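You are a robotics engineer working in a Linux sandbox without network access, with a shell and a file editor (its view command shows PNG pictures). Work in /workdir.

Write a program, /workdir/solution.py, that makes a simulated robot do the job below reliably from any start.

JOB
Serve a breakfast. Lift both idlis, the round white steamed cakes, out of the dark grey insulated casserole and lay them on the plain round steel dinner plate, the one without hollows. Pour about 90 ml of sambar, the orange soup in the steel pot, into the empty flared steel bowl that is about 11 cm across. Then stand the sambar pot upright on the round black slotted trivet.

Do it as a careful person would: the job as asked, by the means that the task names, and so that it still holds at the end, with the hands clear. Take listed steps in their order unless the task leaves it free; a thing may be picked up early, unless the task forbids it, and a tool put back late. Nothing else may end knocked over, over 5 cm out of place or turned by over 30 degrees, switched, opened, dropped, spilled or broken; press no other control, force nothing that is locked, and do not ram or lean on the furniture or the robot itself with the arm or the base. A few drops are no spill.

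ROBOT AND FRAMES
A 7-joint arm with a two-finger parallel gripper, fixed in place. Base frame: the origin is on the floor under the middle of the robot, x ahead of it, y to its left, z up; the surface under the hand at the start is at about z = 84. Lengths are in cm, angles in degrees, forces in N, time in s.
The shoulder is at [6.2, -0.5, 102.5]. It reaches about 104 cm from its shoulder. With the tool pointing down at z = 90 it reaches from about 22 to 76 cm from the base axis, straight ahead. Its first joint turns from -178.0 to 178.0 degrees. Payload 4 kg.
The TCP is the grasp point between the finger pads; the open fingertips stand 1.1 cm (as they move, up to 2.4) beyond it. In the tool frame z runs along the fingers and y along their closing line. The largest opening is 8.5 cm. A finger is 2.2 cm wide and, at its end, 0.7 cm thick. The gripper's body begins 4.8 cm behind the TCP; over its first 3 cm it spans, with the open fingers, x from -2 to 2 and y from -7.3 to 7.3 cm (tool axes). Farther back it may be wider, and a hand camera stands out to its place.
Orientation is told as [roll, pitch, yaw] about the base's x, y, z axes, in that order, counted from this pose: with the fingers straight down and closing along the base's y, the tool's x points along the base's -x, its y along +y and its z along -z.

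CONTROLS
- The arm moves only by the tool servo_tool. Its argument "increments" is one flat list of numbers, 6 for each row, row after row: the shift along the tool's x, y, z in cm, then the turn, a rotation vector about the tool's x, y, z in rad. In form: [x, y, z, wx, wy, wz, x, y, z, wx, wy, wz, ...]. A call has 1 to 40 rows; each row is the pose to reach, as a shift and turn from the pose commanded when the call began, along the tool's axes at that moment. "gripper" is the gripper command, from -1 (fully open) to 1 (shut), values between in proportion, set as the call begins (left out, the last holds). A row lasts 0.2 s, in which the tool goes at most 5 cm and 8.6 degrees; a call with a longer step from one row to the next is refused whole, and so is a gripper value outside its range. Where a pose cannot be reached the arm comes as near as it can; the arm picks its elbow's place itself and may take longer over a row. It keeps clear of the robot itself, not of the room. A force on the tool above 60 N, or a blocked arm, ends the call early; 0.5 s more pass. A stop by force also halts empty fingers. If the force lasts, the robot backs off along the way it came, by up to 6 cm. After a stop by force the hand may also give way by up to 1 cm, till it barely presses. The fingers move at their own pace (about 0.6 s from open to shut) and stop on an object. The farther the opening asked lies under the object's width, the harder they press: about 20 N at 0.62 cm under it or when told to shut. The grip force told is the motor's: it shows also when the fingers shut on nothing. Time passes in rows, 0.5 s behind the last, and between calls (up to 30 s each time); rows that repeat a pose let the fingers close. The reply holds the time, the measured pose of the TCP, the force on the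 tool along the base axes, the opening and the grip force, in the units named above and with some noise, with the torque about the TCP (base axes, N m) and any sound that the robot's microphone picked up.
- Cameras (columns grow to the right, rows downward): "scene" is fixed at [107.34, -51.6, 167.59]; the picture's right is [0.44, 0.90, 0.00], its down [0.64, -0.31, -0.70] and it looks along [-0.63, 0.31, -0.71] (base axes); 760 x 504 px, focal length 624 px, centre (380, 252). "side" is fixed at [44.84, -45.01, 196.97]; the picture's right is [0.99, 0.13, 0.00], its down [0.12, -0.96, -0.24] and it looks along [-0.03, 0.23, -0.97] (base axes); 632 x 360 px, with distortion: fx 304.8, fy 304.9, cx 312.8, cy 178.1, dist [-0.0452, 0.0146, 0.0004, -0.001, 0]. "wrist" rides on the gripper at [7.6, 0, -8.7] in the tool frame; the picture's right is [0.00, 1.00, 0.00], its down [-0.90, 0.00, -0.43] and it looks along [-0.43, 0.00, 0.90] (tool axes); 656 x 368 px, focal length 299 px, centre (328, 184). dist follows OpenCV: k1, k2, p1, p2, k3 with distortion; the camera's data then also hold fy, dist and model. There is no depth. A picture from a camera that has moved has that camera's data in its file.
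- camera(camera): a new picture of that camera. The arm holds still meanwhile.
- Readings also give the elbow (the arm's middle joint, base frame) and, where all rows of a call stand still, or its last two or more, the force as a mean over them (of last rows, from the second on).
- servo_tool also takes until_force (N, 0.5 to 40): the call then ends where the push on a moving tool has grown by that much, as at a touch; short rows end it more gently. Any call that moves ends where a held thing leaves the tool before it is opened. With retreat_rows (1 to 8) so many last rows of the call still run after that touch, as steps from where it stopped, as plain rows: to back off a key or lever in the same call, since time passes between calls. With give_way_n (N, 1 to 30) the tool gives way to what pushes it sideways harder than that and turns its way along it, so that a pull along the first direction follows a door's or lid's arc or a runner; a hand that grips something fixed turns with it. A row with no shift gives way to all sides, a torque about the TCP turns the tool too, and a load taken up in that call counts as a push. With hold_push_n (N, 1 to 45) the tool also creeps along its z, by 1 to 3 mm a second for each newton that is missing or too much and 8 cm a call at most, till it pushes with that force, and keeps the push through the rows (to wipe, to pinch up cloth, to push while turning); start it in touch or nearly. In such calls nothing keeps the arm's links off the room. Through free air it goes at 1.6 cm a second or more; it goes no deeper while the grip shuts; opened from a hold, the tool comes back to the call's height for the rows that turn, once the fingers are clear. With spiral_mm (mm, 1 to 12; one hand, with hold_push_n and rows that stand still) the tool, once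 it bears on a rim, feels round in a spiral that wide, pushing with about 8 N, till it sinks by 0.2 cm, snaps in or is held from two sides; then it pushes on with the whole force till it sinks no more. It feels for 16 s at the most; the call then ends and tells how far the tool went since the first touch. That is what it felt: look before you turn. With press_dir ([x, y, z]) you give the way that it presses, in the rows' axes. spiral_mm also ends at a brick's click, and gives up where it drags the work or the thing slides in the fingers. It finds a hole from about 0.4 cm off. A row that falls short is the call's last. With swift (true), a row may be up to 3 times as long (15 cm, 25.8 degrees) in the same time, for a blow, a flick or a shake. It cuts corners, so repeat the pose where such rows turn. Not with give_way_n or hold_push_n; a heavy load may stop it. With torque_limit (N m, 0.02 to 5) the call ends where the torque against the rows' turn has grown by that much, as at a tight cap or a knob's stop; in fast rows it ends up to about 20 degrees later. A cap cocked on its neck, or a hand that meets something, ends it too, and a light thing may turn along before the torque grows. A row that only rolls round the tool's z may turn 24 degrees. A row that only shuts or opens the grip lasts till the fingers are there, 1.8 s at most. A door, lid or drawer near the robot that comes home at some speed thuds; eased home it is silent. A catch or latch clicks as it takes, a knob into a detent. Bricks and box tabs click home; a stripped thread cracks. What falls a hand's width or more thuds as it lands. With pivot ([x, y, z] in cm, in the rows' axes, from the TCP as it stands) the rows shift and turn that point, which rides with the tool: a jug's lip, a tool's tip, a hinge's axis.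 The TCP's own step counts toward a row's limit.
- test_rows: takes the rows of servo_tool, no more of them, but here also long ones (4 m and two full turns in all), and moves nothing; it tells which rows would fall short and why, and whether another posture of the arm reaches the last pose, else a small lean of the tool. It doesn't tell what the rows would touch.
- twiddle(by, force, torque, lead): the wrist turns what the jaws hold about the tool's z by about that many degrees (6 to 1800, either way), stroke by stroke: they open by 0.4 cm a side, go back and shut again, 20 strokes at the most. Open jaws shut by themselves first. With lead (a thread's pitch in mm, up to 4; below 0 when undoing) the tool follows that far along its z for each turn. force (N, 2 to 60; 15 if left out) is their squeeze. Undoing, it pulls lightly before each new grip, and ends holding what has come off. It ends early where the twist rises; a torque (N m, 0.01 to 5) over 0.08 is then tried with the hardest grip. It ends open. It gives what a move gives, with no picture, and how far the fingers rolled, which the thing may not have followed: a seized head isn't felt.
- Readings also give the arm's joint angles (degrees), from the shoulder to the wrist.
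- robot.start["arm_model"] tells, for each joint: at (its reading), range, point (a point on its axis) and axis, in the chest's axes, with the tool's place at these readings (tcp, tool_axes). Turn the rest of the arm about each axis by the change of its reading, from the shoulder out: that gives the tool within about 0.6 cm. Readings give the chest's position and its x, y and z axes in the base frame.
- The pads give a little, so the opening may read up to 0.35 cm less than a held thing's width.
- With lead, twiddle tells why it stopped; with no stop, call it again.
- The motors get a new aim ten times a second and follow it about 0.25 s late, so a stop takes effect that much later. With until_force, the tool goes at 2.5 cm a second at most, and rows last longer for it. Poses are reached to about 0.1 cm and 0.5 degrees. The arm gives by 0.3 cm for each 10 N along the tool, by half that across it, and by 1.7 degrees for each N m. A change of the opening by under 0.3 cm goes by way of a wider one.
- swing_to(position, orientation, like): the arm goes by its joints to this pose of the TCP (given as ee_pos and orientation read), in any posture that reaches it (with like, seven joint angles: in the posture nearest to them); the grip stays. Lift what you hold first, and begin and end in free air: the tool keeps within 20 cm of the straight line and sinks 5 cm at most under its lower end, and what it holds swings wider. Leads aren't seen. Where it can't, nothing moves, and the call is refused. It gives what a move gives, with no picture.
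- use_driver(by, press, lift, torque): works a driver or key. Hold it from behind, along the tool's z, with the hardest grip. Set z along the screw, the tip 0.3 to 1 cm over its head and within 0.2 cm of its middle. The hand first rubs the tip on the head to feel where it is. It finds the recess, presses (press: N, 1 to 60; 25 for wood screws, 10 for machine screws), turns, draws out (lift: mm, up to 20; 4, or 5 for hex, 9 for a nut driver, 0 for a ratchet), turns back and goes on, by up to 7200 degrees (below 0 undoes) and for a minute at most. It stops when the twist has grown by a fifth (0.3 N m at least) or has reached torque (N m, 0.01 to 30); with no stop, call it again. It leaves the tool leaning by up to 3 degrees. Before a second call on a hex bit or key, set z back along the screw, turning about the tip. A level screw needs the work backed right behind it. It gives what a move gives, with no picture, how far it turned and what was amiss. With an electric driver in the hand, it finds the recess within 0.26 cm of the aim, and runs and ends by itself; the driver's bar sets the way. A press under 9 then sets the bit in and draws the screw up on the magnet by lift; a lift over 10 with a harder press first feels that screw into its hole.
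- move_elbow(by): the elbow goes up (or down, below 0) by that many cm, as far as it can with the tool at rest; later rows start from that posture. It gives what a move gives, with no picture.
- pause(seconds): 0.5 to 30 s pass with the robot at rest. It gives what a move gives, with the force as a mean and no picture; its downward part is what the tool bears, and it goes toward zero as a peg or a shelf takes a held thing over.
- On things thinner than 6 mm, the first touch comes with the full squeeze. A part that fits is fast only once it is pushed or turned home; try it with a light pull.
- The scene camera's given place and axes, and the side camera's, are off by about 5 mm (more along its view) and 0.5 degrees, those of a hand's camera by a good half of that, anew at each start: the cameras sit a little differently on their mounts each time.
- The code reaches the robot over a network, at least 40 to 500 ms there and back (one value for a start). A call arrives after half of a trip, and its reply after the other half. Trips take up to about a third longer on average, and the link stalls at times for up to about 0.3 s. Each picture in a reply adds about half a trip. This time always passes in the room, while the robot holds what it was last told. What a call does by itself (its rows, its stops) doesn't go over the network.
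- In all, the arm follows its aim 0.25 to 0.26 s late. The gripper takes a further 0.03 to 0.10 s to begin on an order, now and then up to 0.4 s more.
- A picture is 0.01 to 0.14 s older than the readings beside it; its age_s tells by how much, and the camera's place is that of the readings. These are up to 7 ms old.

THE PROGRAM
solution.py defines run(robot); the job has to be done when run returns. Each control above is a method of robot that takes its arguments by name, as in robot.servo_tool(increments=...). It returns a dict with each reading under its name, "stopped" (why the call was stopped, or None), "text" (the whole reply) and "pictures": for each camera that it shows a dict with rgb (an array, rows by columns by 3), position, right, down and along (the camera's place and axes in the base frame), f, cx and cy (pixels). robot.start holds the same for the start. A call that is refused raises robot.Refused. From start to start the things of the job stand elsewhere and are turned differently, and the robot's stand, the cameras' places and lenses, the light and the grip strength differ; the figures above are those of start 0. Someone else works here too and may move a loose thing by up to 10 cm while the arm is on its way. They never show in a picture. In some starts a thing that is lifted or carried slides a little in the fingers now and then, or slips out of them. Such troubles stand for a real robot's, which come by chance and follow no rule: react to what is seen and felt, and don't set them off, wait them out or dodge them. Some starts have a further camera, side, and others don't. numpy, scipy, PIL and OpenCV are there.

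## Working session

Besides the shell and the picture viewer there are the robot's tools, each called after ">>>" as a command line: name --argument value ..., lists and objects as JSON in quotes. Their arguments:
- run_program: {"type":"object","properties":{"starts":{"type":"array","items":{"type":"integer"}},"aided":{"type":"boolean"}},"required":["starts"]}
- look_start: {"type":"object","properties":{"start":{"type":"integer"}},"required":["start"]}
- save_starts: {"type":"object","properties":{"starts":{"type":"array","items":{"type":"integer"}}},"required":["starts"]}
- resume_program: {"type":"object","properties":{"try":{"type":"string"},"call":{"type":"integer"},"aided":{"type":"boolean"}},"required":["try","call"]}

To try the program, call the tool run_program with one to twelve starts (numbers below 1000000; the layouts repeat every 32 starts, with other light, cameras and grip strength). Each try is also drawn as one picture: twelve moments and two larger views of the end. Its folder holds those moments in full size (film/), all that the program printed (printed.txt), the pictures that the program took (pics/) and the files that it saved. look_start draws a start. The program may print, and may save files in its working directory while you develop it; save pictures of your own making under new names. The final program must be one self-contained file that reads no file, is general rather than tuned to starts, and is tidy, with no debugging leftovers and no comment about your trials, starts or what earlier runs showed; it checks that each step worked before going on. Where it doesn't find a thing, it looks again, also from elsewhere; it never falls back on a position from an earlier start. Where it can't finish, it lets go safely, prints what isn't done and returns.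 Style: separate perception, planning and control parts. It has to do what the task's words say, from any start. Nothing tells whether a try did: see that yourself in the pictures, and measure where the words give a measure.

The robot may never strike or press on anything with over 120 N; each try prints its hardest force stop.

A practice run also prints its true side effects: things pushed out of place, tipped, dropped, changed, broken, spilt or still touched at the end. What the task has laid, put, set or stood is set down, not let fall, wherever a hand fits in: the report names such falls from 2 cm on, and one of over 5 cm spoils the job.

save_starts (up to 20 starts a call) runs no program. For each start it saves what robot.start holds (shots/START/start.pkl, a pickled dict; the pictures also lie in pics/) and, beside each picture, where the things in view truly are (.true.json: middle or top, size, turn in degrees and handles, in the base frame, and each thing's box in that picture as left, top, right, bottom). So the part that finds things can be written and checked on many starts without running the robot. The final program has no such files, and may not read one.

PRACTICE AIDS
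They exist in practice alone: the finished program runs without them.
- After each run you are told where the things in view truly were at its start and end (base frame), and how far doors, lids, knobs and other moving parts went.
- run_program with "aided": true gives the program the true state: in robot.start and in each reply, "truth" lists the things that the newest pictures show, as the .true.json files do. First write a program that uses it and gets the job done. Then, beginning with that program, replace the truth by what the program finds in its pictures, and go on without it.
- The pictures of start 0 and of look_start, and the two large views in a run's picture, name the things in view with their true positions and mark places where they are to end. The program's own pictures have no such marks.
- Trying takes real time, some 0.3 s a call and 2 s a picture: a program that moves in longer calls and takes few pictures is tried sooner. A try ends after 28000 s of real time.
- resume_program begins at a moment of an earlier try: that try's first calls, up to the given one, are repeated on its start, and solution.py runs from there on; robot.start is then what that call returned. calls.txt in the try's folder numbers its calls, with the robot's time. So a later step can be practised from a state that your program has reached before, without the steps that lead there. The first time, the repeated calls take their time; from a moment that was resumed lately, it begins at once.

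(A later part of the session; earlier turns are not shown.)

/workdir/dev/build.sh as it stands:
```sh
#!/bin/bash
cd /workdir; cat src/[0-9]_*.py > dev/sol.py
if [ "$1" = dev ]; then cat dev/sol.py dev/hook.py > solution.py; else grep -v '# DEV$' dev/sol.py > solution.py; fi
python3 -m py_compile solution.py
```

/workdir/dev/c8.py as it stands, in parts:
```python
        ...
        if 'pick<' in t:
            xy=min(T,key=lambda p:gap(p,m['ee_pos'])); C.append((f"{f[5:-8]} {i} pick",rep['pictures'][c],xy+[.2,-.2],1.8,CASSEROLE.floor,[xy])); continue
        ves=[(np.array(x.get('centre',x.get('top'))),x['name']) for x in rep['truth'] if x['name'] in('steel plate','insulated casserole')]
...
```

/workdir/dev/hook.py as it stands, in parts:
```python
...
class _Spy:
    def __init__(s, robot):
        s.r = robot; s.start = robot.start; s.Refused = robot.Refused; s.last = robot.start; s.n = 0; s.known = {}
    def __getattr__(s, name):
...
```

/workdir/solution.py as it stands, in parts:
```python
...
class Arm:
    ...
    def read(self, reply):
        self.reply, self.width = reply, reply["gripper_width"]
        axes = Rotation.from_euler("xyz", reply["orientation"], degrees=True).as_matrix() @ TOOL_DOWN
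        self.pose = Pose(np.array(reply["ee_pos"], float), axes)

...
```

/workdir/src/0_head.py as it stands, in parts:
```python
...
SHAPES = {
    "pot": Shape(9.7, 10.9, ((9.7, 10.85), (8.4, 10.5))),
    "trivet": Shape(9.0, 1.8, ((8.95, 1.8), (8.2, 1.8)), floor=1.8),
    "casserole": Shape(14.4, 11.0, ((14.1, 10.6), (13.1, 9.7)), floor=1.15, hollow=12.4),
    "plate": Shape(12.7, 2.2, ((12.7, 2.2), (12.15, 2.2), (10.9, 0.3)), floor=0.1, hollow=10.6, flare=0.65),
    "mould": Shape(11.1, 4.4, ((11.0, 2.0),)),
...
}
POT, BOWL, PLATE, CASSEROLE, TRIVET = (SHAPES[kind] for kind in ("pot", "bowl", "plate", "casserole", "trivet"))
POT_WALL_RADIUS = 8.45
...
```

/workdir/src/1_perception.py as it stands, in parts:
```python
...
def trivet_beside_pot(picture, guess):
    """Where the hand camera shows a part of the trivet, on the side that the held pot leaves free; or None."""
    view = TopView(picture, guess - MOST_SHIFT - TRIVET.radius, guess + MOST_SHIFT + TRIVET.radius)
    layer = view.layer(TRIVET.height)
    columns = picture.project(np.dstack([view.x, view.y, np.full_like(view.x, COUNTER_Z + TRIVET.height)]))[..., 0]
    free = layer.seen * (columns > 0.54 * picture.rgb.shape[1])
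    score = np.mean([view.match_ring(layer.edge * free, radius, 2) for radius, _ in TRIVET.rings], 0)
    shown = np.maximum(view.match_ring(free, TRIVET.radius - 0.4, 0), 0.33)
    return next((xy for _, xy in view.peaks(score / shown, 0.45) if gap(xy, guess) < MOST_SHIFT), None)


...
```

```bash
cd /workdir; sed -i 's/view.peaks(score \/ shown, 0.45)/view.peaks(score \/ shown, 0.42)/' src/1_perception.py; dev/build.sh; awk 'length>120{print FILENAME": "FNR": "length}' solution.py; python3 -m pyflakes solution.py 2>&1 | head; python3 - <<'E'
import ast,re
s=open('/workdir/solution.py').read(); t=ast.parse(s)
names=set()
for n in ast.walk(t):
    if isinstance(n,(ast.FunctionDef,ast.ClassDef)): names.add(n.name)
    if isinstance(n,ast.Name) and isinstance(n.ctx,ast.Store): names.add(n.id)
    if isinstance(n,ast.Attribute) and isinstance(n.ctx,ast.Store): names.add(n.attr)
    if isinstance(n,ast.arg): names.add(n.arg)
print([n for n in names if len(re.findall(r'\b'+n+r'\b',s))<2])
E
wc solution.py; sed -n '/^class PotHandler/,$p' solution.py
```

```text
python3.13: No module named pyflakes
['run', '__matmul__', 'CASSEROLE']
 1182  6521 56179 solution.py
class PotHandler:
    """Carries and tips the pot by its wall, and watches how it sits in the fingers."""

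    OPENING = 4.25
    LONGEST_SLIDE = 1.4     # after a longer one it takes a new hold
    MOST_SLIP = np.array([4.5, 1.0, 10.0, 12.0, 12.0])
    THINNEST_HOLD = 0.4     # the flat pads stand farther apart than this on the curved wall
    BORNE = 3.0             # with less load than this, something else bears the pot
    MOST_LOAD = 25.0
    DRY_TILT = 42.0         # nothing runs out yet
    STEEPEST_TILT = 72.0

    def __init__(self, arm, counter):
        self.arm, self.counter, self.places = arm, counter, counter.places
        self.holding = False
        self.home = None            # where it was last picked up
        self.slip = np.zeros(5)     # how it sits in the fingers, as slipped_by counts it
        self.first_slip = None      # the same as the fingers shut
        self.first_seen = None      # what the hand camera showed of that
        self.served = 0.0           # None while the weighing of a pour is unfinished

    @property
    def grip(self):
        shifts, turns = slipped_by(self.slip[None])
        return pot_grip() @ Pose(shifts[0], turns[0])

    @property
    def pose(self):
        return self.arm.pose @ self.grip

    def hand_for(self, pot):
        return pot @ self.grip.inverse()

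    def base_at(self, xy):
        """The height of what the pot stands on at xy."""
        return floor_at(xy, {"trivet": self.places["trivet"]})

    def move(self, *pots, speed=CARRY_SPEED, **options):
        """Takes the pot through these poses; false if it was stopped."""
        arrived = self.arm.move(*map(self.hand_for, pots), speed=speed, **options)
        doubtful = not arrived or self.arm.width < self.THINNEST_HOLD
        if doubtful and self.arm.weigh(1.0) < self.BORNE and self.arm.width < self.THINNEST_HOLD:
            self.let_go()
            raise Disturbed("the pot slipped out")
        return arrived

    def seen_slip(self):
        _, change = fit_held_pot(self.arm.picture(), self.arm.pose @ pot_grip(), self.first_seen, self.slip[0])
        return np.clip(self.first_slip + change, -self.MOST_SLIP, self.MOST_SLIP)

    def check_hold(self):
        """Notes how the pot sits in the fingers now, and that it hasn't slid too far to go on."""
        self.slip = self.seen_slip()
        if self.slip[0] > self.LONGEST_SLIDE or np.abs(self.slip[2:4]).max() > 8.0:
            raise Disturbed("the pot slid in the fingers")

    def advance(self, *pots, until_force=TOUCH_FORCE):
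        """Takes the pot on by feel and sees that it still sits well; one stop may be a mere jolt."""
        for _ in range(2):
            arrived = self.move(*pots, until_force=until_force)
            self.check_hold()
            if arrived:
                return
        raise Disturbed("the pot met something")

    def pick_up(self, liked_facing):
        """Grips the pot's wall from above and lifts it a little."""
        xy, base = self.places["pot"], self.base_at(self.places["pot"])
        facing = standing_facing(xy, base, self.places, liked_facing)
        if facing is None:
            raise Unfinished("the pot is out of reach")
        hand = standing_pot(xy, facing, base) @ pot_grip().inverse()
        self.arm.travel(drawn_back(hand))
        self.arm.grip(self.OPENING)
        if not find_near("pot", self.arm.picture(), xy, 1.8, 0.3, base):
            raise Disturbed("the pot has moved")
        if not self.arm.feel(hand):
            self.let_go()
            raise Disturbed("the fingers met the pot's rim")
        self.arm.grip(0.0)
        self.holding, self.home = True, xy
        score, seen = fit_held_pot(self.arm.picture(), self.arm.pose @ pot_grip(), np.zeros(5), 0.0)
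        if not (self.THINNEST_HOLD < self.arm.width < 2.0 and score > 100.0 and abs(seen[0]) < 1.6):
            self.let_go()
            raise Disturbed("the fingers missed the pot's wall")
        # The pot still stands level, so only the twist is real; the rest is the camera's own error.
        self.slip = seen * [0.0, 0.0, 0.0, 0.0, 0.8]
        self.first_slip, self.first_seen = self.slip, seen
        self.advance(self.pose.shifted(POT_CLEARANCE * UP), until_force=self.MOST_LOAD)

    def carry(self, xy, facing, goal):
        """Carries the pot level and low to xy, and watches that the thing it goes to stays in its place."""
        last = False
        while not last:
            pots, last = carrying_leg(self.pose, xy, facing, self.places)
            if self.counter.has_moved(goal):
                raise Disturbed(f"the {goal} has moved")
            self.advance(*pots)

    def let_go(self):
        self.holding, self.places["pot"] = False, self.pose.p[:2]
        self.arm.grip(self.OPENING)
        self.arm.move(stretched(drawn_back(self.arm.pose)), speed=CARRY_SPEED)
        self.arm.grip(MAX_OPENING)

    def lower(self, xy, facing, base):
        """Stands the pot on what lies at this height under it, and lets go once that bears it."""
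        self.move(standing_pot(xy, facing, base + 1.2))
        self.arm.move(self.hand_for(standing_pot(xy, facing, base - 1.5)), speed=0.8, until_force=TOUCH_FORCE)
        for _ in range(12):
            if self.arm.weigh(0.5) < self.BORNE:
                break
            self.arm.move(self.arm.pose.shifted(-0.2 * UP))
        self.let_go()

    def stands(self):
        """Whether the pot in the hand rests level on the counter or the trivet."""
        low = self.pose.p[2] < COUNTER_Z + self.base_at(self.pose.p) + POT_CLEARANCE
        return low and self.pose.tilt < 8.0 and self.arm.weigh(1.0) < self.BORNE

    def put_down(self):
        """Stands the pot on the nearest free part of the counter, if it is in the hand."""
        if self.holding and self.stands():
            self.let_go()
        if not self.holding:
            return
        places, facing = self.places, bearing(self.pose.R[:, 0])
        with suppress(Disturbed):
            self.move(hovering(standing_pot(self.pose.p, facing, 0.0), places))
            spot, last = free_spot(self.pose.p[:2], self.home, places), False
            while not last:
                pots, last = carrying_leg(self.pose, spot, facing, places)
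                last = not self.move(*pots, until_force=TOUCH_FORCE) or last
                self.slip = self.seen_slip()
            self.lower(self.pose.p[:2], facing, self.base_at(self.pose.p))

    def tipping_poses(self, facing, tilt):
        """The pot's poses at the bowl, on the way from its present tilt to this one."""
        count = int(np.ceil(abs(tilt - self.pose.tilt) / 14.0))
        return [pouring_pose(self.places, facing, step) for step in np.linspace(self.pose.tilt, tilt, count + 1)[1:]]

    def meter(self, facing):
        """Tips the pot on in ever smaller steps, till it has lost the weight of the missing soup."""
        wanted, gauge = SERVING_ML - self.served, PourGauge()
        full, steepest, self.served = self.arm.weigh(50.0), self.pose.tilt, None
        while gauge.poured < wanted - 5.0:
            tilt = steepest + np.clip(0.65 * (wanted - gauge.poured) / ML_PER_DEGREE, 0.2, 1.2)
            if tilt > self.STEEPEST_TILT:
                raise Unfinished("no more sambar runs out of the pot")
            if not self.move(pouring_pose(self.places, facing, tilt), speed=1.0):
                raise Disturbed("the pot met something")
            slide = self.seen_slip()[0]
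            if abs(slide - self.slip[0]) > 0.5:
                self.slip = np.array([slide, *self.slip[1:]])
            if slide > self.LONGEST_SLIDE + 0.5:
                raise Disturbed("the pot slid in the fingers")
            self.arm.weigh(3.0)
            gauge.tipped(max(self.pose.tilt - steepest, 0.0))
            steepest = max(self.pose.tilt, steepest)
            gauge.weighed(full - self.arm.weigh(4.0), 4.0)
            if gauge.poured > 8.0:
                gauge.weighed(full - self.arm.weigh(15.0), 15.0)
        self.served = SERVING_ML - wanted + gauge.poured

    def pour(self, facings):
        places = self.places
        for facing in facings:
            if self.arm.reaches([self.hand_for(pouring_pose(places, facing, tilt)) for tilt in (0, 20, 40, 58)]):
                break
        else:
            raise Unfinished("the arm can't pour where the bowl stands")
        self.carry(pouring_pose(places, facing, 0.0).p[:2], facing, "bowl")
        if self.counter.has_moved("bowl"):
            raise Disturbed("the bowl has moved")
        try:
            for pot in self.tipping_poses(facing, self.DRY_TILT):
                self.advance(pot)
            self.meter(facing)
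        finally:
            if self.holding and not self.stands():
                self.move(*self.tipping_poses(facing, 0.0))
        self.check_hold()

    def stand_on_trivet(self):
        places = self.places
        facing = standing_facing(places["trivet"], TRIVET.height, places, azimuth(places["trivet"]) + 90.0)
        if facing is None:
            raise Unfinished("the trivet is out of reach")
        self.carry(places["trivet"], facing, "trivet")
        self.lower(places["trivet"], facing, TRIVET.height)


# ----------------------------------------------------------------------------------------------
# The job
# ----------------------------------------------------------------------------------------------

def serve_sambar(counter, pot, to_do):
    """Pours the serving and stands the pot on the trivet; after a disturbance it looks and goes on."""
    places = counter.places
    counter.overlook((counter.place_of("pot") + counter.place_of("bowl")) / 2 + [8.0, 0.0])
    for _ in range(12):
        if gap(places["pot"], counter.place_of("trivet")) > POT_WALL_RADIUS + TRIVET.radius:
            counter.look_at("trivet")
        seen = counter.soup_served()
        if pot.served is None or abs(seen - pot.served) > 30.0:
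            pot.served = seen
        short = pot.served < SERVING_ML - 12.0
        to_do["pouring about 90 ml of sambar"] = abs(pot.served - SERVING_ML) > 20.0
        counter.spot("trivet", counter.look_at("pot"))
        if not short and gap(places["pot"], places["trivet"]) < 3.0:
            print(f"The bowl holds {pot.served:.0f} ml by weight, {seen:.0f} ml by its level.")
            return
        try:
            facings = pouring_facings(places) if short else [azimuth(places["bowl"]) + 90.0]
            if not facings:
                raise Unfinished("the bowl is out of reach")
            pot.pick_up(facings[0] - azimuth(places["bowl"]) + azimuth(places["pot"]))
            if short:
                pot.pour(facings)
            pot.stand_on_trivet()
        except Disturbed as trouble:
            print(f"Going on after a disturbance: {trouble}.")
            pot.put_down()
    raise Unfinished("it was disturbed too often")


def run(robot):
    arm = Arm(robot)
    counter = Counter(arm)
    idlis, pot = IdliServer(arm, counter), PotHandler(arm, counter)
    to_do = {"laying both idlis on the plate": True, "pouring about 90 ml of sambar": True,
             "standing the pot on the trivet": True}
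    try:
        arm.swing(hand_pose(above(SHOULDER[:2] + 45.0 * heading(-30.0)[:2], 32.0)))
        idlis.serve()
        to_do["laying both idlis on the plate"] = False
        serve_sambar(counter, pot, to_do)
        to_do["standing the pot on the trivet"] = False
    except (Unfinished, robot.Refused) as reason:
        print(f"Stopping: {reason}.")
    with suppress(robot.Refused):
        pot.put_down()
        idlis.put_down()
        arm.rise(2 * TRAVEL_HEIGHT)
    left = [step for step, undone in to_do.items() if undone]
    print(f"Not done: {'; '.join(left)}." if left else "The breakfast is served.")
```

```bash
cd /workdir; python3 - <<'E'
def sub(f,a,b):
    s=open(f).read(); assert s.count(a)==1,(f,a,s.count(a)); open(f,'w').write(s.replace(a,b))
sub('src/0_head.py','''POT, BOWL, PLATE, CASSEROLE, TRIVET = (SHAPES[kind] for kind in ("pot", "bowl", "plate", "casserole", "trivet"))''','''POT, BOWL, PLATE, TRIVET = (SHAPES[kind] for kind in ("pot", "bowl", "plate", "trivet"))''')
s=open('dev/c8.py').read(); open('dev/c8.py','w').write(s.replace('CASSEROLE.floor','1.15'))
E
dev/build.sh; cp solution.py /workdir/dev/final_candidate.py; dev/build.sh dev
```

```text
(no output)
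```

>>> run_program --starts '[60,61,62,63,96,97,98,106,107,112,118,119]'

```text
start 60: the program ran to its end; ended at 16 s after 3 calls; force stops 0; side effects: none; picture: runs/024_start60/film.png
truly, at the start (base frame, cm): idli middle [65.9, -24.6, 86.5]; steel plate top [36.2, -49.1, 84.1], turned -85.0 degrees; idli middle [65.7, -33.5, 86.5]; sambar pot middle [39.9, 8.0, 89.4], turned -177.0 degrees; flared coffee bowl middle [56.2, 35.6, 86.7], turned -90.0 degrees; trivet top [39.6, -16.6, 85.8], turned 90.0 degrees; trivet middle [39.6, -16.6, 84.9], turned 90.0 degrees; steel plate middle [36.2, -49.1, 85.1], turned -85.0 degrees
truly, at the end (base frame, cm): idli middle [65.9, -24.6, 86.5]; steel plate top [36.2, -49.1, 84.1], turned -85.0 degrees; idli middle [65.7, -33.5, 86.5]; sambar pot middle [39.9, 8.0, 89.4], turned -177.0 degrees; flared coffee bowl middle [56.2, 35.6, 86.7], turned -90.0 degrees; trivet top [39.6, -16.6, 85.8], turned 90.0 degrees; steel plate middle [36.2, -49.1, 85.1], turned -85.0 degrees; trivet middle [39.6, -16.6, 84.9], turned 90.0 degrees; insulated casserole middle [65.7, -29.1, 89.5], turned -90.0 degrees
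CRASH Traceback (most recent call last):
  File "solution.py", line 1248, in run
  File "solution.py", line 1173, in run
  File "solution.py", line 917, in serve
  File "solution.py", line 792, in look_at
  File "solution.py", line 1224, in outer
  File "solution.py", line 776, in spot
  File "solution.py", line 776, in <genexpr>
  File "solution.py", line 1224, in outer
  File "solution.py", line 1229, in _show_near
  File "solution.py", line 1227, in _true
TypeError: 'function' object is not iterable

start 61: the program ran to its end; ended at 21 s after 4 calls; force stops 0; side effects: none; picture: runs/024_start61/film.png
truly, at the start (base frame, cm): idli middle [65.9, -19.6, 86.5]; steel plate top [37.8, -60.1, 84.1], turned -1.0 degrees; idli middle [65.7, -28.5, 86.5]; sambar pot middle [33.8, 10.7, 89.4], turned 2.0 degrees; flared coffee bowl middle [56.5, 25.9, 86.7], turned -72.0 degrees; trivet top [37.1, -12.0, 85.8], turned -106.0 degrees; trivet middle [37.1, -12.0, 84.9], turned -106.0 degrees; insulated casserole middle [65.7, -24.1, 89.5], turned -90.0 degrees; small idli plate middle [69.6, 2.9, 86.2], turned -90.0 degrees
truly, at the end (base frame, cm): idli middle [65.9, -19.6, 86.5]; steel plate top [37.8, -60.1, 84.1], turned -1.0 degrees; idli middle [65.7, -28.5, 86.5]; sambar pot middle [33.8, 10.7, 89.4], turned 2.0 degrees; flared coffee bowl middle [56.5, 25.9, 86.7], turned -72.0 degrees; trivet top [37.1, -12.0, 85.8], turned -106.0 degrees; steel plate middle [37.8, -60.1, 85.1], turned -1.0 degrees; casserole lid middle [66.5, -68.0, 86.9], turned -90.0 degrees
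CRASH Traceback (most recent call last):
  File "solution.py", line 1248, in run
  File "solution.py", line 1173, in run
  File "solution.py", line 917, in serve
  File "solution.py", line 792, in look_at
  File "solution.py", line 1224, in outer
  File "solution.py", line 776, in spot
  File "solution.py", line 776, in <genexpr>
  File "solution.py", line 1224, in outer
  File "solution.py", line 1229, in _show_near
  File "solution.py", line 1227, in _true
TypeError: 'function' object is not iterable

start 62: the program ran to its end; ended at 20 s after 4 calls; force stops 0; side effects: none; picture: runs/024_start62/film.png
truly, at the start (base frame, cm): idli middle [65.9, -24.6, 86.5]; steel plate top [38.0, -44.0, 84.1], turned -90.0 degrees; idli middle [65.7, -33.5, 86.5]; sambar pot middle [40.8, 5.5, 89.4], turned -71.0 degrees; flared coffee bowl middle [53.7, 39.8, 86.7], turned -159.0 degrees; trivet top [31.8, -21.0, 85.8], turned 89.0 degrees; trivet middle [31.8, -21.0, 84.9], turned 89.0 degrees; insulated casserole middle [65.7, -29.1, 89.5], turned -90.0 degrees; small idli plate middle [69.6, -2.1, 86.2], turned -90.0 degrees; steel plate middle [38.0, -44.0, 85.1], turned -90.0 degrees
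truly, at the end (base frame, cm): idli middle [65.9, -24.6, 86.5]; steel plate top [38.0, -44.0, 84.1], turned -90.0 degrees; idli middle [65.7, -33.5, 86.5]; sambar pot middle [40.8, 5.5, 89.4], turned -71.0 degrees; flared coffee bowl middle [53.7, 39.8, 86.7], turned -159.0 degrees; trivet top [31.8, -21.0, 85.8], turned 89.0 degrees; steel plate middle [38.0, -44.0, 85.1], turned -90.0 degrees; trivet middle [31.8, -21.0, 84.9], turned 89.0 degrees; insulated casserole middle [65.7, -29.1, 89.5], turned -90.0 degrees
CRASH Traceback (most recent call last):
  File "solution.py", line 1248, in run
  File "solution.py", line 1173, in run
  File "solution.py", line 917, in serve
  File "solution.py", line 792, in look_at
  File "solution.py", line 1224, in outer
  File "solution.py", line 776, in spot
  File "solution.py", line 776, in <genexpr>
  File "solution.py", line 1224, in outer
  File "solution.py", line 1229, in _show_near
  File "solution.py", line 1227, in _true
TypeError: 'function' object is not iterable

start 63: the program ran to its end; ended at 17 s after 3 calls; force stops 0; side effects: none; picture: runs/024_start63/film.png
truly, at the start (base frame, cm): idli middle [70.9, -24.6, 86.5]; steel plate top [39.4, -57.4, 84.1], turned -77.0 degrees; idli middle [70.7, -33.5, 86.5]; sambar pot middle [41.2, 4.3, 89.4], turned -170.0 degrees; flared coffee bowl middle [52.6, 27.1, 86.7], turned -22.0 degrees; trivet top [37.5, -20.2, 85.8], turned 20.0 degrees; trivet middle [37.5, -20.2, 84.9], turned 20.0 degrees
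truly, at the end (base frame, cm): idli middle [70.9, -24.6, 86.5]; steel plate top [39.4, -57.4, 84.1], turned -77.0 degrees; idli middle [70.7, -33.5, 86.5]; sambar pot middle [41.2, 4.3, 89.4], turned -170.0 degrees; flared coffee bowl middle [52.6, 27.1, 86.7], turned -22.0 degrees; trivet top [37.5, -20.2, 85.8], turned 20.0 degrees; steel plate middle [39.4, -57.4, 85.1], turned -77.0 degrees; trivet middle [37.5, -20.2, 84.9], turned 20.0 degrees; casserole lid middle [71.5, -73.0, 86.9], turned -90.0 degrees
CRASH Traceback (most recent call last):
  File "solution.py", line 1248, in run
  File "solution.py", line 1173, in run
  File "solution.py", line 917, in serve
  File "solution.py", line 792, in look_at
  File "solution.py", line 1224, in outer
  File "solution.py", line 776, in spot
  File "solution.py", line 776, in <genexpr>
  File "solution.py", line 1224, in outer
  File "solution.py", line 1229, in _show_near
  File "solution.py", line 1227, in _true
TypeError: 'function' object is not iterable

start 96: the program ran to its end; ended at 18 s after 3 calls; force stops 0; side effects: none; picture: runs/024_start96/film.png
truly, at the start (base frame, cm): idli middle [70.9, -24.6, 86.5]; steel plate top [41.4, -58.0, 84.1], turned 86.0 degrees; idli middle [70.7, -33.5, 86.5]; sambar pot middle [49.9, 4.3, 89.4], turned 94.0 degrees; flared coffee bowl middle [51.5, 31.7, 86.7], turned 25.0 degrees; trivet top [37.1, -19.6, 85.8], turned 5.0 degrees
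truly, at the end (base frame, cm): idli middle [70.9, -24.6, 86.5]; steel plate top [41.4, -58.0, 84.1], turned 86.0 degrees; idli middle [70.7, -33.5, 86.5]; sambar pot middle [49.9, 4.3, 89.4], turned 94.0 degrees; flared coffee bowl middle [51.5, 31.7, 86.7], turned 25.0 degrees; trivet top [37.1, -19.6, 85.8], turned 5.0 degrees; steel plate middle [41.4, -58.0, 85.1], turned 86.0 degrees; casserole lid middle [71.5, -73.0, 86.9], turned -90.0 degrees; trivet middle [37.1, -19.6, 84.9], turned 5.0 degrees
CRASH Traceback (most recent call last):
  File "solution.py", line 1248, in run
  File "solution.py", line 1173, in run
  File "solution.py", line 917, in serve
  File "solution.py", line 792, in look_at
  File "solution.py", line 1224, in outer
  File "solution.py", line 776, in spot
  File "solution.py", line 776, in <genexpr>
  File "solution.py", line 1224, in outer
  File "solution.py", line 1229, in _show_near
  File "solution.py", line 1227, in _true
TypeError: 'function' object is not iterable

start 97: the program ran to its end; ended at 16 s after 3 calls; force stops 0; side effects: none; picture: runs/024_start97/film.png
truly, at the start (base frame, cm): idli middle [65.9, -24.6, 86.5]; steel plate top [37.3, -46.8, 84.1], turned 180.0 degrees; idli middle [65.7, -33.5, 86.5]; sambar pot middle [37.2, 6.9, 89.4], turned 90.0 degrees; flared coffee bowl middle [41.4, 45.3, 86.7], turned 97.0 degrees; trivet top [38.6, -19.1, 85.8], turned 167.0 degrees; trivet middle [38.6, -19.1, 84.9], turned 167.0 degrees; steel plate middle [37.3, -46.8, 85.1], turned 180.0 degrees
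truly, at the end (base frame, cm): idli middle [65.9, -24.6, 86.5]; steel plate top [37.3, -46.8, 84.1], turned 180.0 degrees; idli middle [65.7, -33.5, 86.5]; sambar pot middle [37.2, 6.9, 89.4], turned 90.0 degrees; flared coffee bowl middle [41.4, 45.3, 86.7], turned 97.0 degrees; trivet top [38.6, -19.1, 85.8], turned 167.0 degrees; steel plate middle [37.3, -46.8, 85.1], turned 180.0 degrees; trivet middle [38.6, -19.1, 84.9], turned 167.0 degrees; insulated casserole middle [65.7, -29.1, 89.5], turned -90.0 degrees
CRASH Traceback (most recent call last):
  File "solution.py", line 1248, in run
  File "solution.py", line 1173, in run
  File "solution.py", line 917, in serve
  File "solution.py", line 792, in look_at
  File "solution.py", line 1224, in outer
  File "solution.py", line 776, in spot
  File "solution.py", line 776, in <genexpr>
  File "solution.py", line 1224, in outer
  File "solution.py", line 1229, in _show_near
  File "solution.py", line 1227, in _true
TypeError: 'function' object is not iterable

start 98: the program ran to its end; ended at 16 s after 3 calls; force stops 0; side effects: none; picture: runs/024_start98/film.png
truly, at the start (base frame, cm): idli middle [60.9, -19.6, 86.5]; steel plate top [29.6, -44.4, 84.1], turned -104.0 degrees; idli middle [60.7, -28.5, 86.5]; sambar pot middle [37.6, 11.1, 89.4], turned 77.0 degrees; flared coffee bowl middle [55.4, 32.5, 86.7], turned 165.0 degrees; trivet top [25.5, -13.5, 85.8], turned -171.0 degrees
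truly, at the end (base frame, cm): idli middle [60.9, -19.6, 86.5]; steel plate top [29.6, -44.4, 84.1], turned -104.0 degrees; idli middle [60.7, -28.5, 86.5]; sambar pot middle [37.6, 11.1, 89.4], turned 77.0 degrees; flared coffee bowl middle [55.4, 32.5, 86.7], turned 165.0 degrees; trivet top [25.5, -13.5, 85.8], turned -171.0 degrees; steel plate middle [29.6, -44.4, 85.1], turned -104.0 degrees; trivet middle [25.5, -13.5, 84.9], turned -171.0 degrees; insulated casserole middle [60.7, -24.1, 89.5], turned -90.0 degrees
CRASH Traceback (most recent call last):
  File "solution.py", line 1248, in run
  File "solution.py", line 1173, in run
  File "solution.py", line 917, in serve
  File "solution.py", line 792, in look_at
  File "solution.py", line 1224, in outer
  File "solution.py", line 776, in spot
  File "solution.py", line 776, in <genexpr>
  File "solution.py", line 1224, in outer
  File "solution.py", line 1229, in _show_near
  File "solution.py", line 1227, in _true
TypeError: 'function' object is not iterable

start 106: the program ran to its end; ended at 18 s after 4 calls; force stops 0; side effects: none; picture: runs/024_start106/film.png
truly, at the start (base frame, cm): idli middle [65.9, -24.6, 86.5]; steel plate top [33.7, -48.2, 84.1], turned -87.0 degrees; idli middle [65.7, -33.5, 86.5]; sambar pot middle [37.2, 9.9, 89.4], turned -153.0 degrees; flared coffee bowl middle [59.6, 19.7, 86.7], turned 76.0 degrees; trivet top [36.0, -19.0, 85.8], turned -90.0 degrees; trivet middle [36.0, -19.0, 84.9], turned -90.0 degrees; steel plate middle [33.7, -48.2, 85.1], turned -87.0 degrees; insulated casserole middle [65.7, -29.1, 89.5], turned -90.0 degrees
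truly, at the end (base frame, cm): idli middle [65.9, -24.6, 86.5]; steel plate top [33.7, -48.2, 84.1], turned -87.0 degrees; idli middle [65.7, -33.5, 86.5]; sambar pot middle [37.2, 9.9, 89.4], turned -153.0 degrees; flared coffee bowl middle [59.6, 19.7, 86.7], turned 76.0 degrees; trivet top [36.0, -19.0, 85.8], turned -90.0 degrees; steel plate middle [33.7, -48.2, 85.1], turned -87.0 degrees; trivet middle [36.0, -19.0, 84.9], turned -90.0 degrees; insulated casserole middle [65.7, -29.1, 89.5], turned -90.0 degrees
CRASH Traceback (most recent call last):
  File "solution.py", line 1248, in run
  File "solution.py", line 1173, in run
  File "solution.py", line 917, in serve
  File "solution.py", line 792, in look_at
  File "solution.py", line 1224, in outer
  File "solution.py", line 776, in spot
  File "solution.py", line 776, in <genexpr>
  File "solution.py", line 1224, in outer
  File "solution.py", line 1229, in _show_near
  File "solution.py", line 1227, in _true
TypeError: 'function' object is not iterable

start 107: the program ran to its end; ended at 18 s after 4 calls; force stops 0; side effects: none; picture: runs/024_start107/film.png
truly, at the start (base frame, cm): idli middle [65.9, -24.6, 86.5]; steel plate top [32.1, -44.8, 84.1], turned -89.0 degrees; idli middle [65.7, -33.5, 86.5]; sambar pot middle [31.5, 2.1, 89.4], turned -85.0 degrees; flared coffee bowl middle [44.6, 24.0, 86.7], turned 169.0 degrees; trivet top [36.0, -19.0, 85.8], turned -90.0 degrees; trivet middle [36.0, -19.0, 84.9], turned -90.0 degrees; steel plate middle [32.1, -44.8, 85.1], turned -89.0 degrees; insulated casserole middle [65.7, -29.1, 89.5], turned -90.0 degrees; small idli plate middle [69.6, -2.1, 86.2], turned -90.0 degrees
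truly, at the end (base frame, cm): idli middle [65.9, -24.6, 86.5]; steel plate top [32.1, -44.8, 84.1], turned -89.0 degrees; idli middle [65.7, -33.5, 86.5]; sambar pot middle [31.5, 2.1, 89.4], turned -85.0 degrees; flared coffee bowl middle [44.6, 24.0, 86.7], turned 169.0 degrees; trivet top [36.0, -19.0, 85.8], turned -90.0 degrees; steel plate middle [32.1, -44.8, 85.1], turned -89.0 degrees; trivet middle [36.0, -19.0, 84.9], turned -90.0 degrees; insulated casserole middle [65.7, -29.1, 89.5], turned -90.0 degrees
CRASH Traceback (most recent call last):
  File "solution.py", line 1248, in run
  File "solution.py", line 1173, in run
  File "solution.py", line 917, in serve
  File "solution.py", line 792, in look_at
  File "solution.py", line 1224, in outer
  File "solution.py", line 776, in spot
  File "solution.py", line 776, in <genexpr>
  File "solution.py", line 1224, in outer
  File "solution.py", line 1229, in _show_near
  File "solution.py", line 1227, in _true
TypeError: 'function' object is not iterable

start 112: the program ran to its end; ended at 20 s after 4 calls; force stops 0; side effects: none; picture: runs/024_start112/film.png
truly, at the start (base frame, cm): idli middle [65.9, -24.6, 86.5]; steel plate top [34.5, -55.2, 84.1], turned 86.0 degrees; idli middle [65.7, -33.5, 86.5]; sambar pot middle [37.1, 10.9, 89.4], turned -78.0 degrees; flared coffee bowl middle [41.8, 30.9, 86.7], turned 3.0 degrees; trivet top [36.0, -19.0, 85.8], turned -90.0 degrees; trivet middle [36.0, -19.0, 84.9], turned -90.0 degrees; insulated casserole middle [65.7, -29.1, 89.5], turned -90.0 degrees; steel plate middle [34.5, -55.2, 85.1], turned 86.0 degrees
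truly, at the end (base frame, cm): idli middle [65.9, -24.6, 86.5]; steel plate top [34.5, -55.2, 84.1], turned 86.0 degrees; idli middle [65.7, -33.5, 86.5]; sambar pot middle [37.1, 10.9, 89.4], turned -78.0 degrees; flared coffee bowl middle [41.8, 30.9, 86.7], turned 3.0 degrees; trivet top [36.0, -19.0, 85.8], turned -90.0 degrees; steel plate middle [34.5, -55.2, 85.1], turned 86.0 degrees; trivet middle [36.0, -19.0, 84.9], turned -90.0 degrees; casserole lid middle [66.5, -73.0, 86.9], turned -90.0 degrees
CRASH Traceback (most recent call last):
  File "solution.py", line 1248, in run
  File "solution.py", line 1173, in run
  File "solution.py", line 917, in serve
  File "solution.py", line 792, in look_at
  File "solution.py", line 1224, in outer
  File "solution.py", line 776, in spot
  File "solution.py", line 776, in <genexpr>
  File "solution.py", line 1224, in outer
  File "solution.py", line 1229, in _show_near
  File "solution.py", line 1227, in _true
TypeError: 'function' object is not iterable

start 118: the program ran to its end; ended at 22 s after 4 calls; force stops 0; side effects: none; picture: runs/024_start118/film.png
truly, at the start (base frame, cm): idli middle [65.9, -24.6, 86.5]; steel plate top [33.9, -53.4, 84.1], turned 102.0 degrees; idli middle [65.7, -33.5, 86.5]; sambar pot middle [37.5, 2.4, 89.4], turned -99.0 degrees; flared coffee bowl middle [53.5, 26.5, 86.7], turned -165.0 degrees; trivet top [36.0, -19.0, 85.8], turned -90.0 degrees; small idli plate middle [69.6, -2.1, 86.2], turned -90.0 degrees
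truly, at the end (base frame, cm): idli middle [65.9, -24.6, 86.5]; steel plate top [33.9, -53.4, 84.1], turned 102.0 degrees; idli middle [65.7, -33.5, 86.5]; sambar pot middle [37.5, 2.4, 89.4], turned -99.0 degrees; flared coffee bowl middle [53.5, 26.5, 86.7], turned -165.0 degrees; trivet top [36.0, -19.0, 85.8], turned -90.0 degrees; steel plate middle [33.9, -53.4, 85.1], turned 102.0 degrees; trivet middle [36.0, -19.0, 84.9], turned -90.0 degrees; insulated casserole middle [65.7, -29.1, 89.5], turned -90.0 degrees
CRASH Traceback (most recent call last):
  File "solution.py", line 1248, in run
  File "solution.py", line 1173, in run
  File "solution.py", line 917, in serve
  File "solution.py", line 792, in look_at
  File "solution.py", line 1224, in outer
  File "solution.py", line 776, in spot
  File "solution.py", line 776, in <genexpr>
  File "solution.py", line 1224, in outer
  File "solution.py", line 1229, in _show_near
  File "solution.py", line 1227, in _true
TypeError: 'function' object is not iterable

start 119: the program ran to its end; ended at 16 s after 3 calls; force stops 0; side effects: none; picture: runs/024_start119/film.png
truly, at the start (base frame, cm): idli middle [70.9, -19.6, 86.5]; steel plate top [39.0, -37.1, 84.1], turned 0.0 degrees; idli middle [70.7, -28.5, 86.5]; sambar pot middle [46.2, 11.3, 89.4], turned 178.0 degrees; flared coffee bowl middle [64.1, 31.0, 86.7], turned 34.0 degrees; trivet top [41.0, -14.0, 85.8], turned -90.0 degrees
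truly, at the end (base frame, cm): idli middle [70.9, -19.6, 86.5]; steel plate top [39.0, -37.1, 84.1], turned 0.0 degrees; idli middle [70.7, -28.5, 86.5]; sambar pot middle [46.2, 11.3, 89.4], turned 178.0 degrees; flared coffee bowl middle [64.1, 31.0, 86.7], turned 34.0 degrees; trivet top [41.0, -14.0, 85.8], turned -90.0 degrees; steel plate middle [39.0, -37.1, 85.1], turned 0.0 degrees; trivet middle [41.0, -14.0, 84.9], turned -90.0 degrees; insulated casserole middle [70.7, -24.1, 89.5], turned -90.0 degrees
CRASH Traceback (most recent call last):
  File "solution.py", line 1248, in run
  File "solution.py", line 1173, in run
  File "solution.py", line 917, in serve
  File "solution.py", line 792, in look_at
  File "solution.py", line 1224, in outer
  File "solution.py", line 776, in spot
  File "solution.py", line 776, in <genexpr>
  File "solution.py", line 1224, in outer
  File "solution.py", line 1229, in _show_near
  File "solution.py", line 1227, in _true
TypeError: 'function' object is not iterable
```

```bash
cd /workdir; sed -i 's/s.n = 0; s.known = {}/s.n = 0; s.known = {}; s.truth = []/' dev/hook.py; dev/build.sh; cmp solution.py dev/final_candidate.py && grep -c "DEV\|_Spy\|truth" solution.py
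```

```text
0
```

>>> run_program --starts '[156,157]'

```text
start 156: the program ran to its end; ended at 562 s after 170 calls; force stops 0; side effects: none; picture: runs/025_start156/film.png
truly, at the start (base frame, cm): idli middle [65.9, -24.6, 86.5]; steel plate top [36.2, -49.1, 84.1], turned -85.0 degrees; idli middle [65.7, -33.5, 86.5]; sambar pot middle [39.9, 8.0, 89.4], turned -177.0 degrees; flared coffee bowl middle [56.2, 35.6, 86.7], turned -90.0 degrees; trivet top [39.6, -16.6, 85.8], turned 90.0 degrees; trivet middle [39.6, -16.6, 84.9], turned 90.0 degrees
truly, at the end (base frame, cm): idli middle [38.6, -52.8, 85.6]; steel plate top [36.2, -49.1, 84.1], turned -85.0 degrees; idli middle [34.2, -45.9, 85.6]; sambar pot middle [39.6, -16.6, 91.2], turned 141.0 degrees; flared coffee bowl middle [56.2, 35.6, 86.7], turned -90.0 degrees; trivet top [39.6, -16.6, 85.8], turned 90.0 degrees; trivet middle [39.6, -16.6, 84.9], turned 90.0 degrees; insulated casserole middle [65.7, -29.1, 89.5], turned -90.0 degrees
The bowl holds 87 ml by weight, 95 ml by its level.
The breakfast is served.

start 157: the program ran to its end; ended at 568 s after 169 calls; force stops 0; side effects: none; picture: runs/025_start157/film.png
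truly, at the start (base frame, cm): idli middle [65.9, -19.6, 86.5]; steel plate top [37.8, -60.1, 84.1], turned -1.0 degrees; idli middle [65.7, -28.5, 86.5]; sambar pot middle [33.8, 10.7, 89.4], turned 2.0 degrees; flared coffee bowl middle [56.5, 25.9, 86.7], turned -72.0 degrees; trivet top [37.1, -12.0, 85.8], turned -106.0 degrees; trivet middle [37.1, -12.0, 84.9], turned -106.0 degrees
truly, at the end (base frame, cm): idli middle [40.2, -64.0, 85.6]; steel plate top [37.8, -60.1, 84.1], turned -1.0 degrees; idli middle [36.1, -56.9, 85.6]; sambar pot middle [37.4, -12.1, 91.2], turned -42.0 degrees; flared coffee bowl middle [56.5, 25.9, 86.7], turned -72.0 degrees; trivet top [37.1, -12.0, 85.8], turned -106.0 degrees; trivet middle [37.1, -12.0, 84.9], turned -106.0 degrees; insulated casserole middle [65.7, -24.1, 89.5], turned -90.0 degrees
The bowl holds 89 ml by weight, 96 ml by its level.
The breakfast is served.
```

View /workdir/runs/025_start156/film.png

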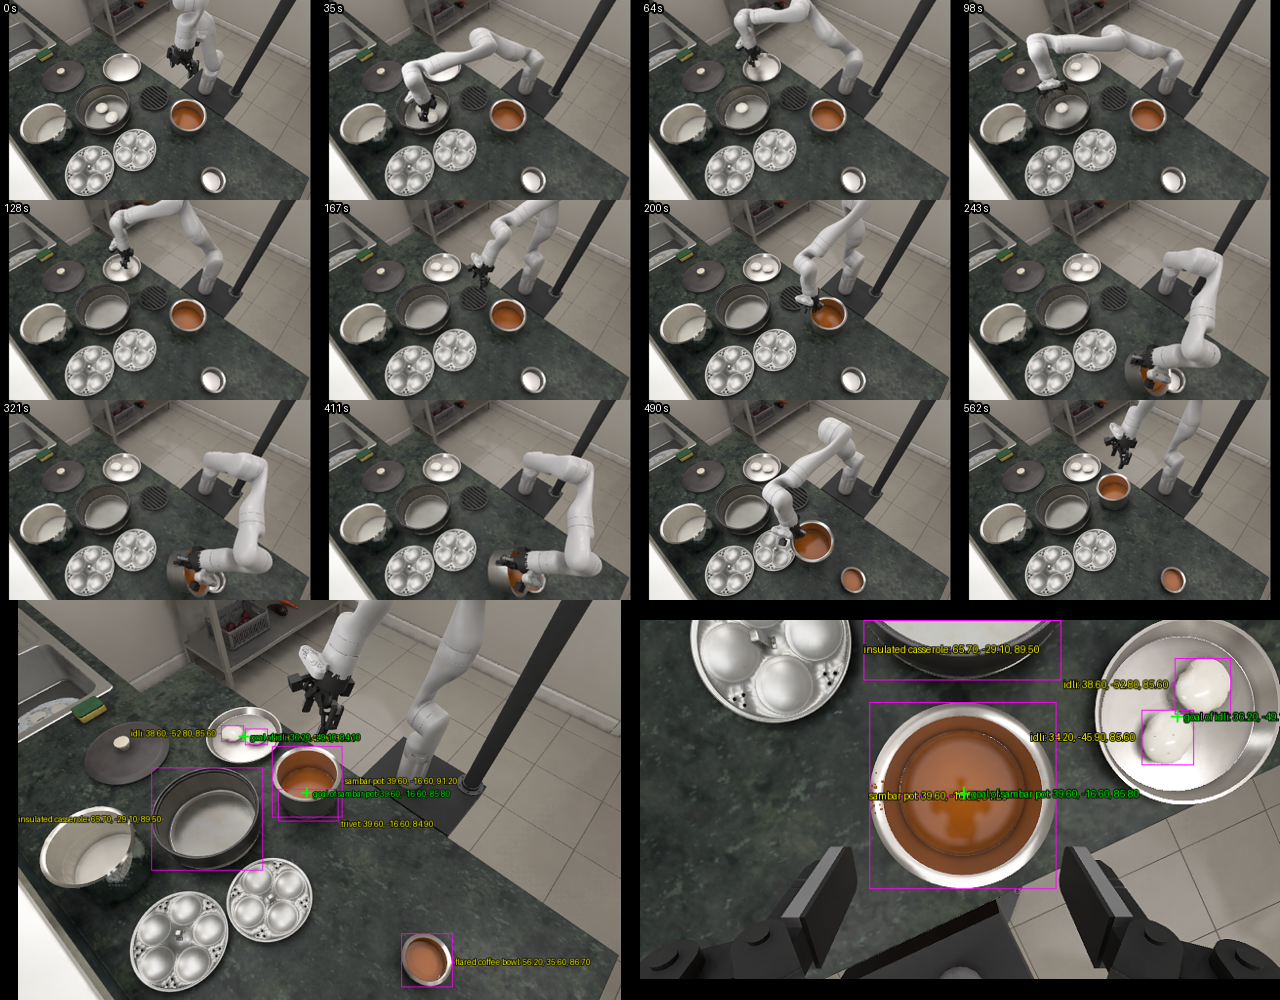

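```bash
cd /workdir; ls runs/025_start156 runs/025_start156/film; ls runs/025_start156/pics | wc -l; ls runs/025_start156/pics | tail -14; tail -5 runs/025_start156/calls.txt | cut -c1-200
```

```text
runs/025_start156:
calls.txt
film
film.png
pics
printed.txt
solution.py

runs/025_start156/film:
00_0s.png
01_35s.png
02_64s.png
03_98s.png
04_128s.png
05_167s.png
06_200s.png
07_243s.png
08_321s.png
09_411s.png
10_490s.png
11_562s.png
122
182_wrist.json
182_wrist.png
184_wrist.json
184_wrist.png
195_wrist.json
195_wrist.png
197_wrist.json
197_wrist.png
199_wrist.json
199_wrist.png
201_wrist.json
201_wrist.png
203_wrist.json
203_wrist.png
166 551.5 s servo_tool
167 551.5 s camera
168 557.9 s servo_tool
169 558.0 s camera
170 562.2 s servo_tool
```

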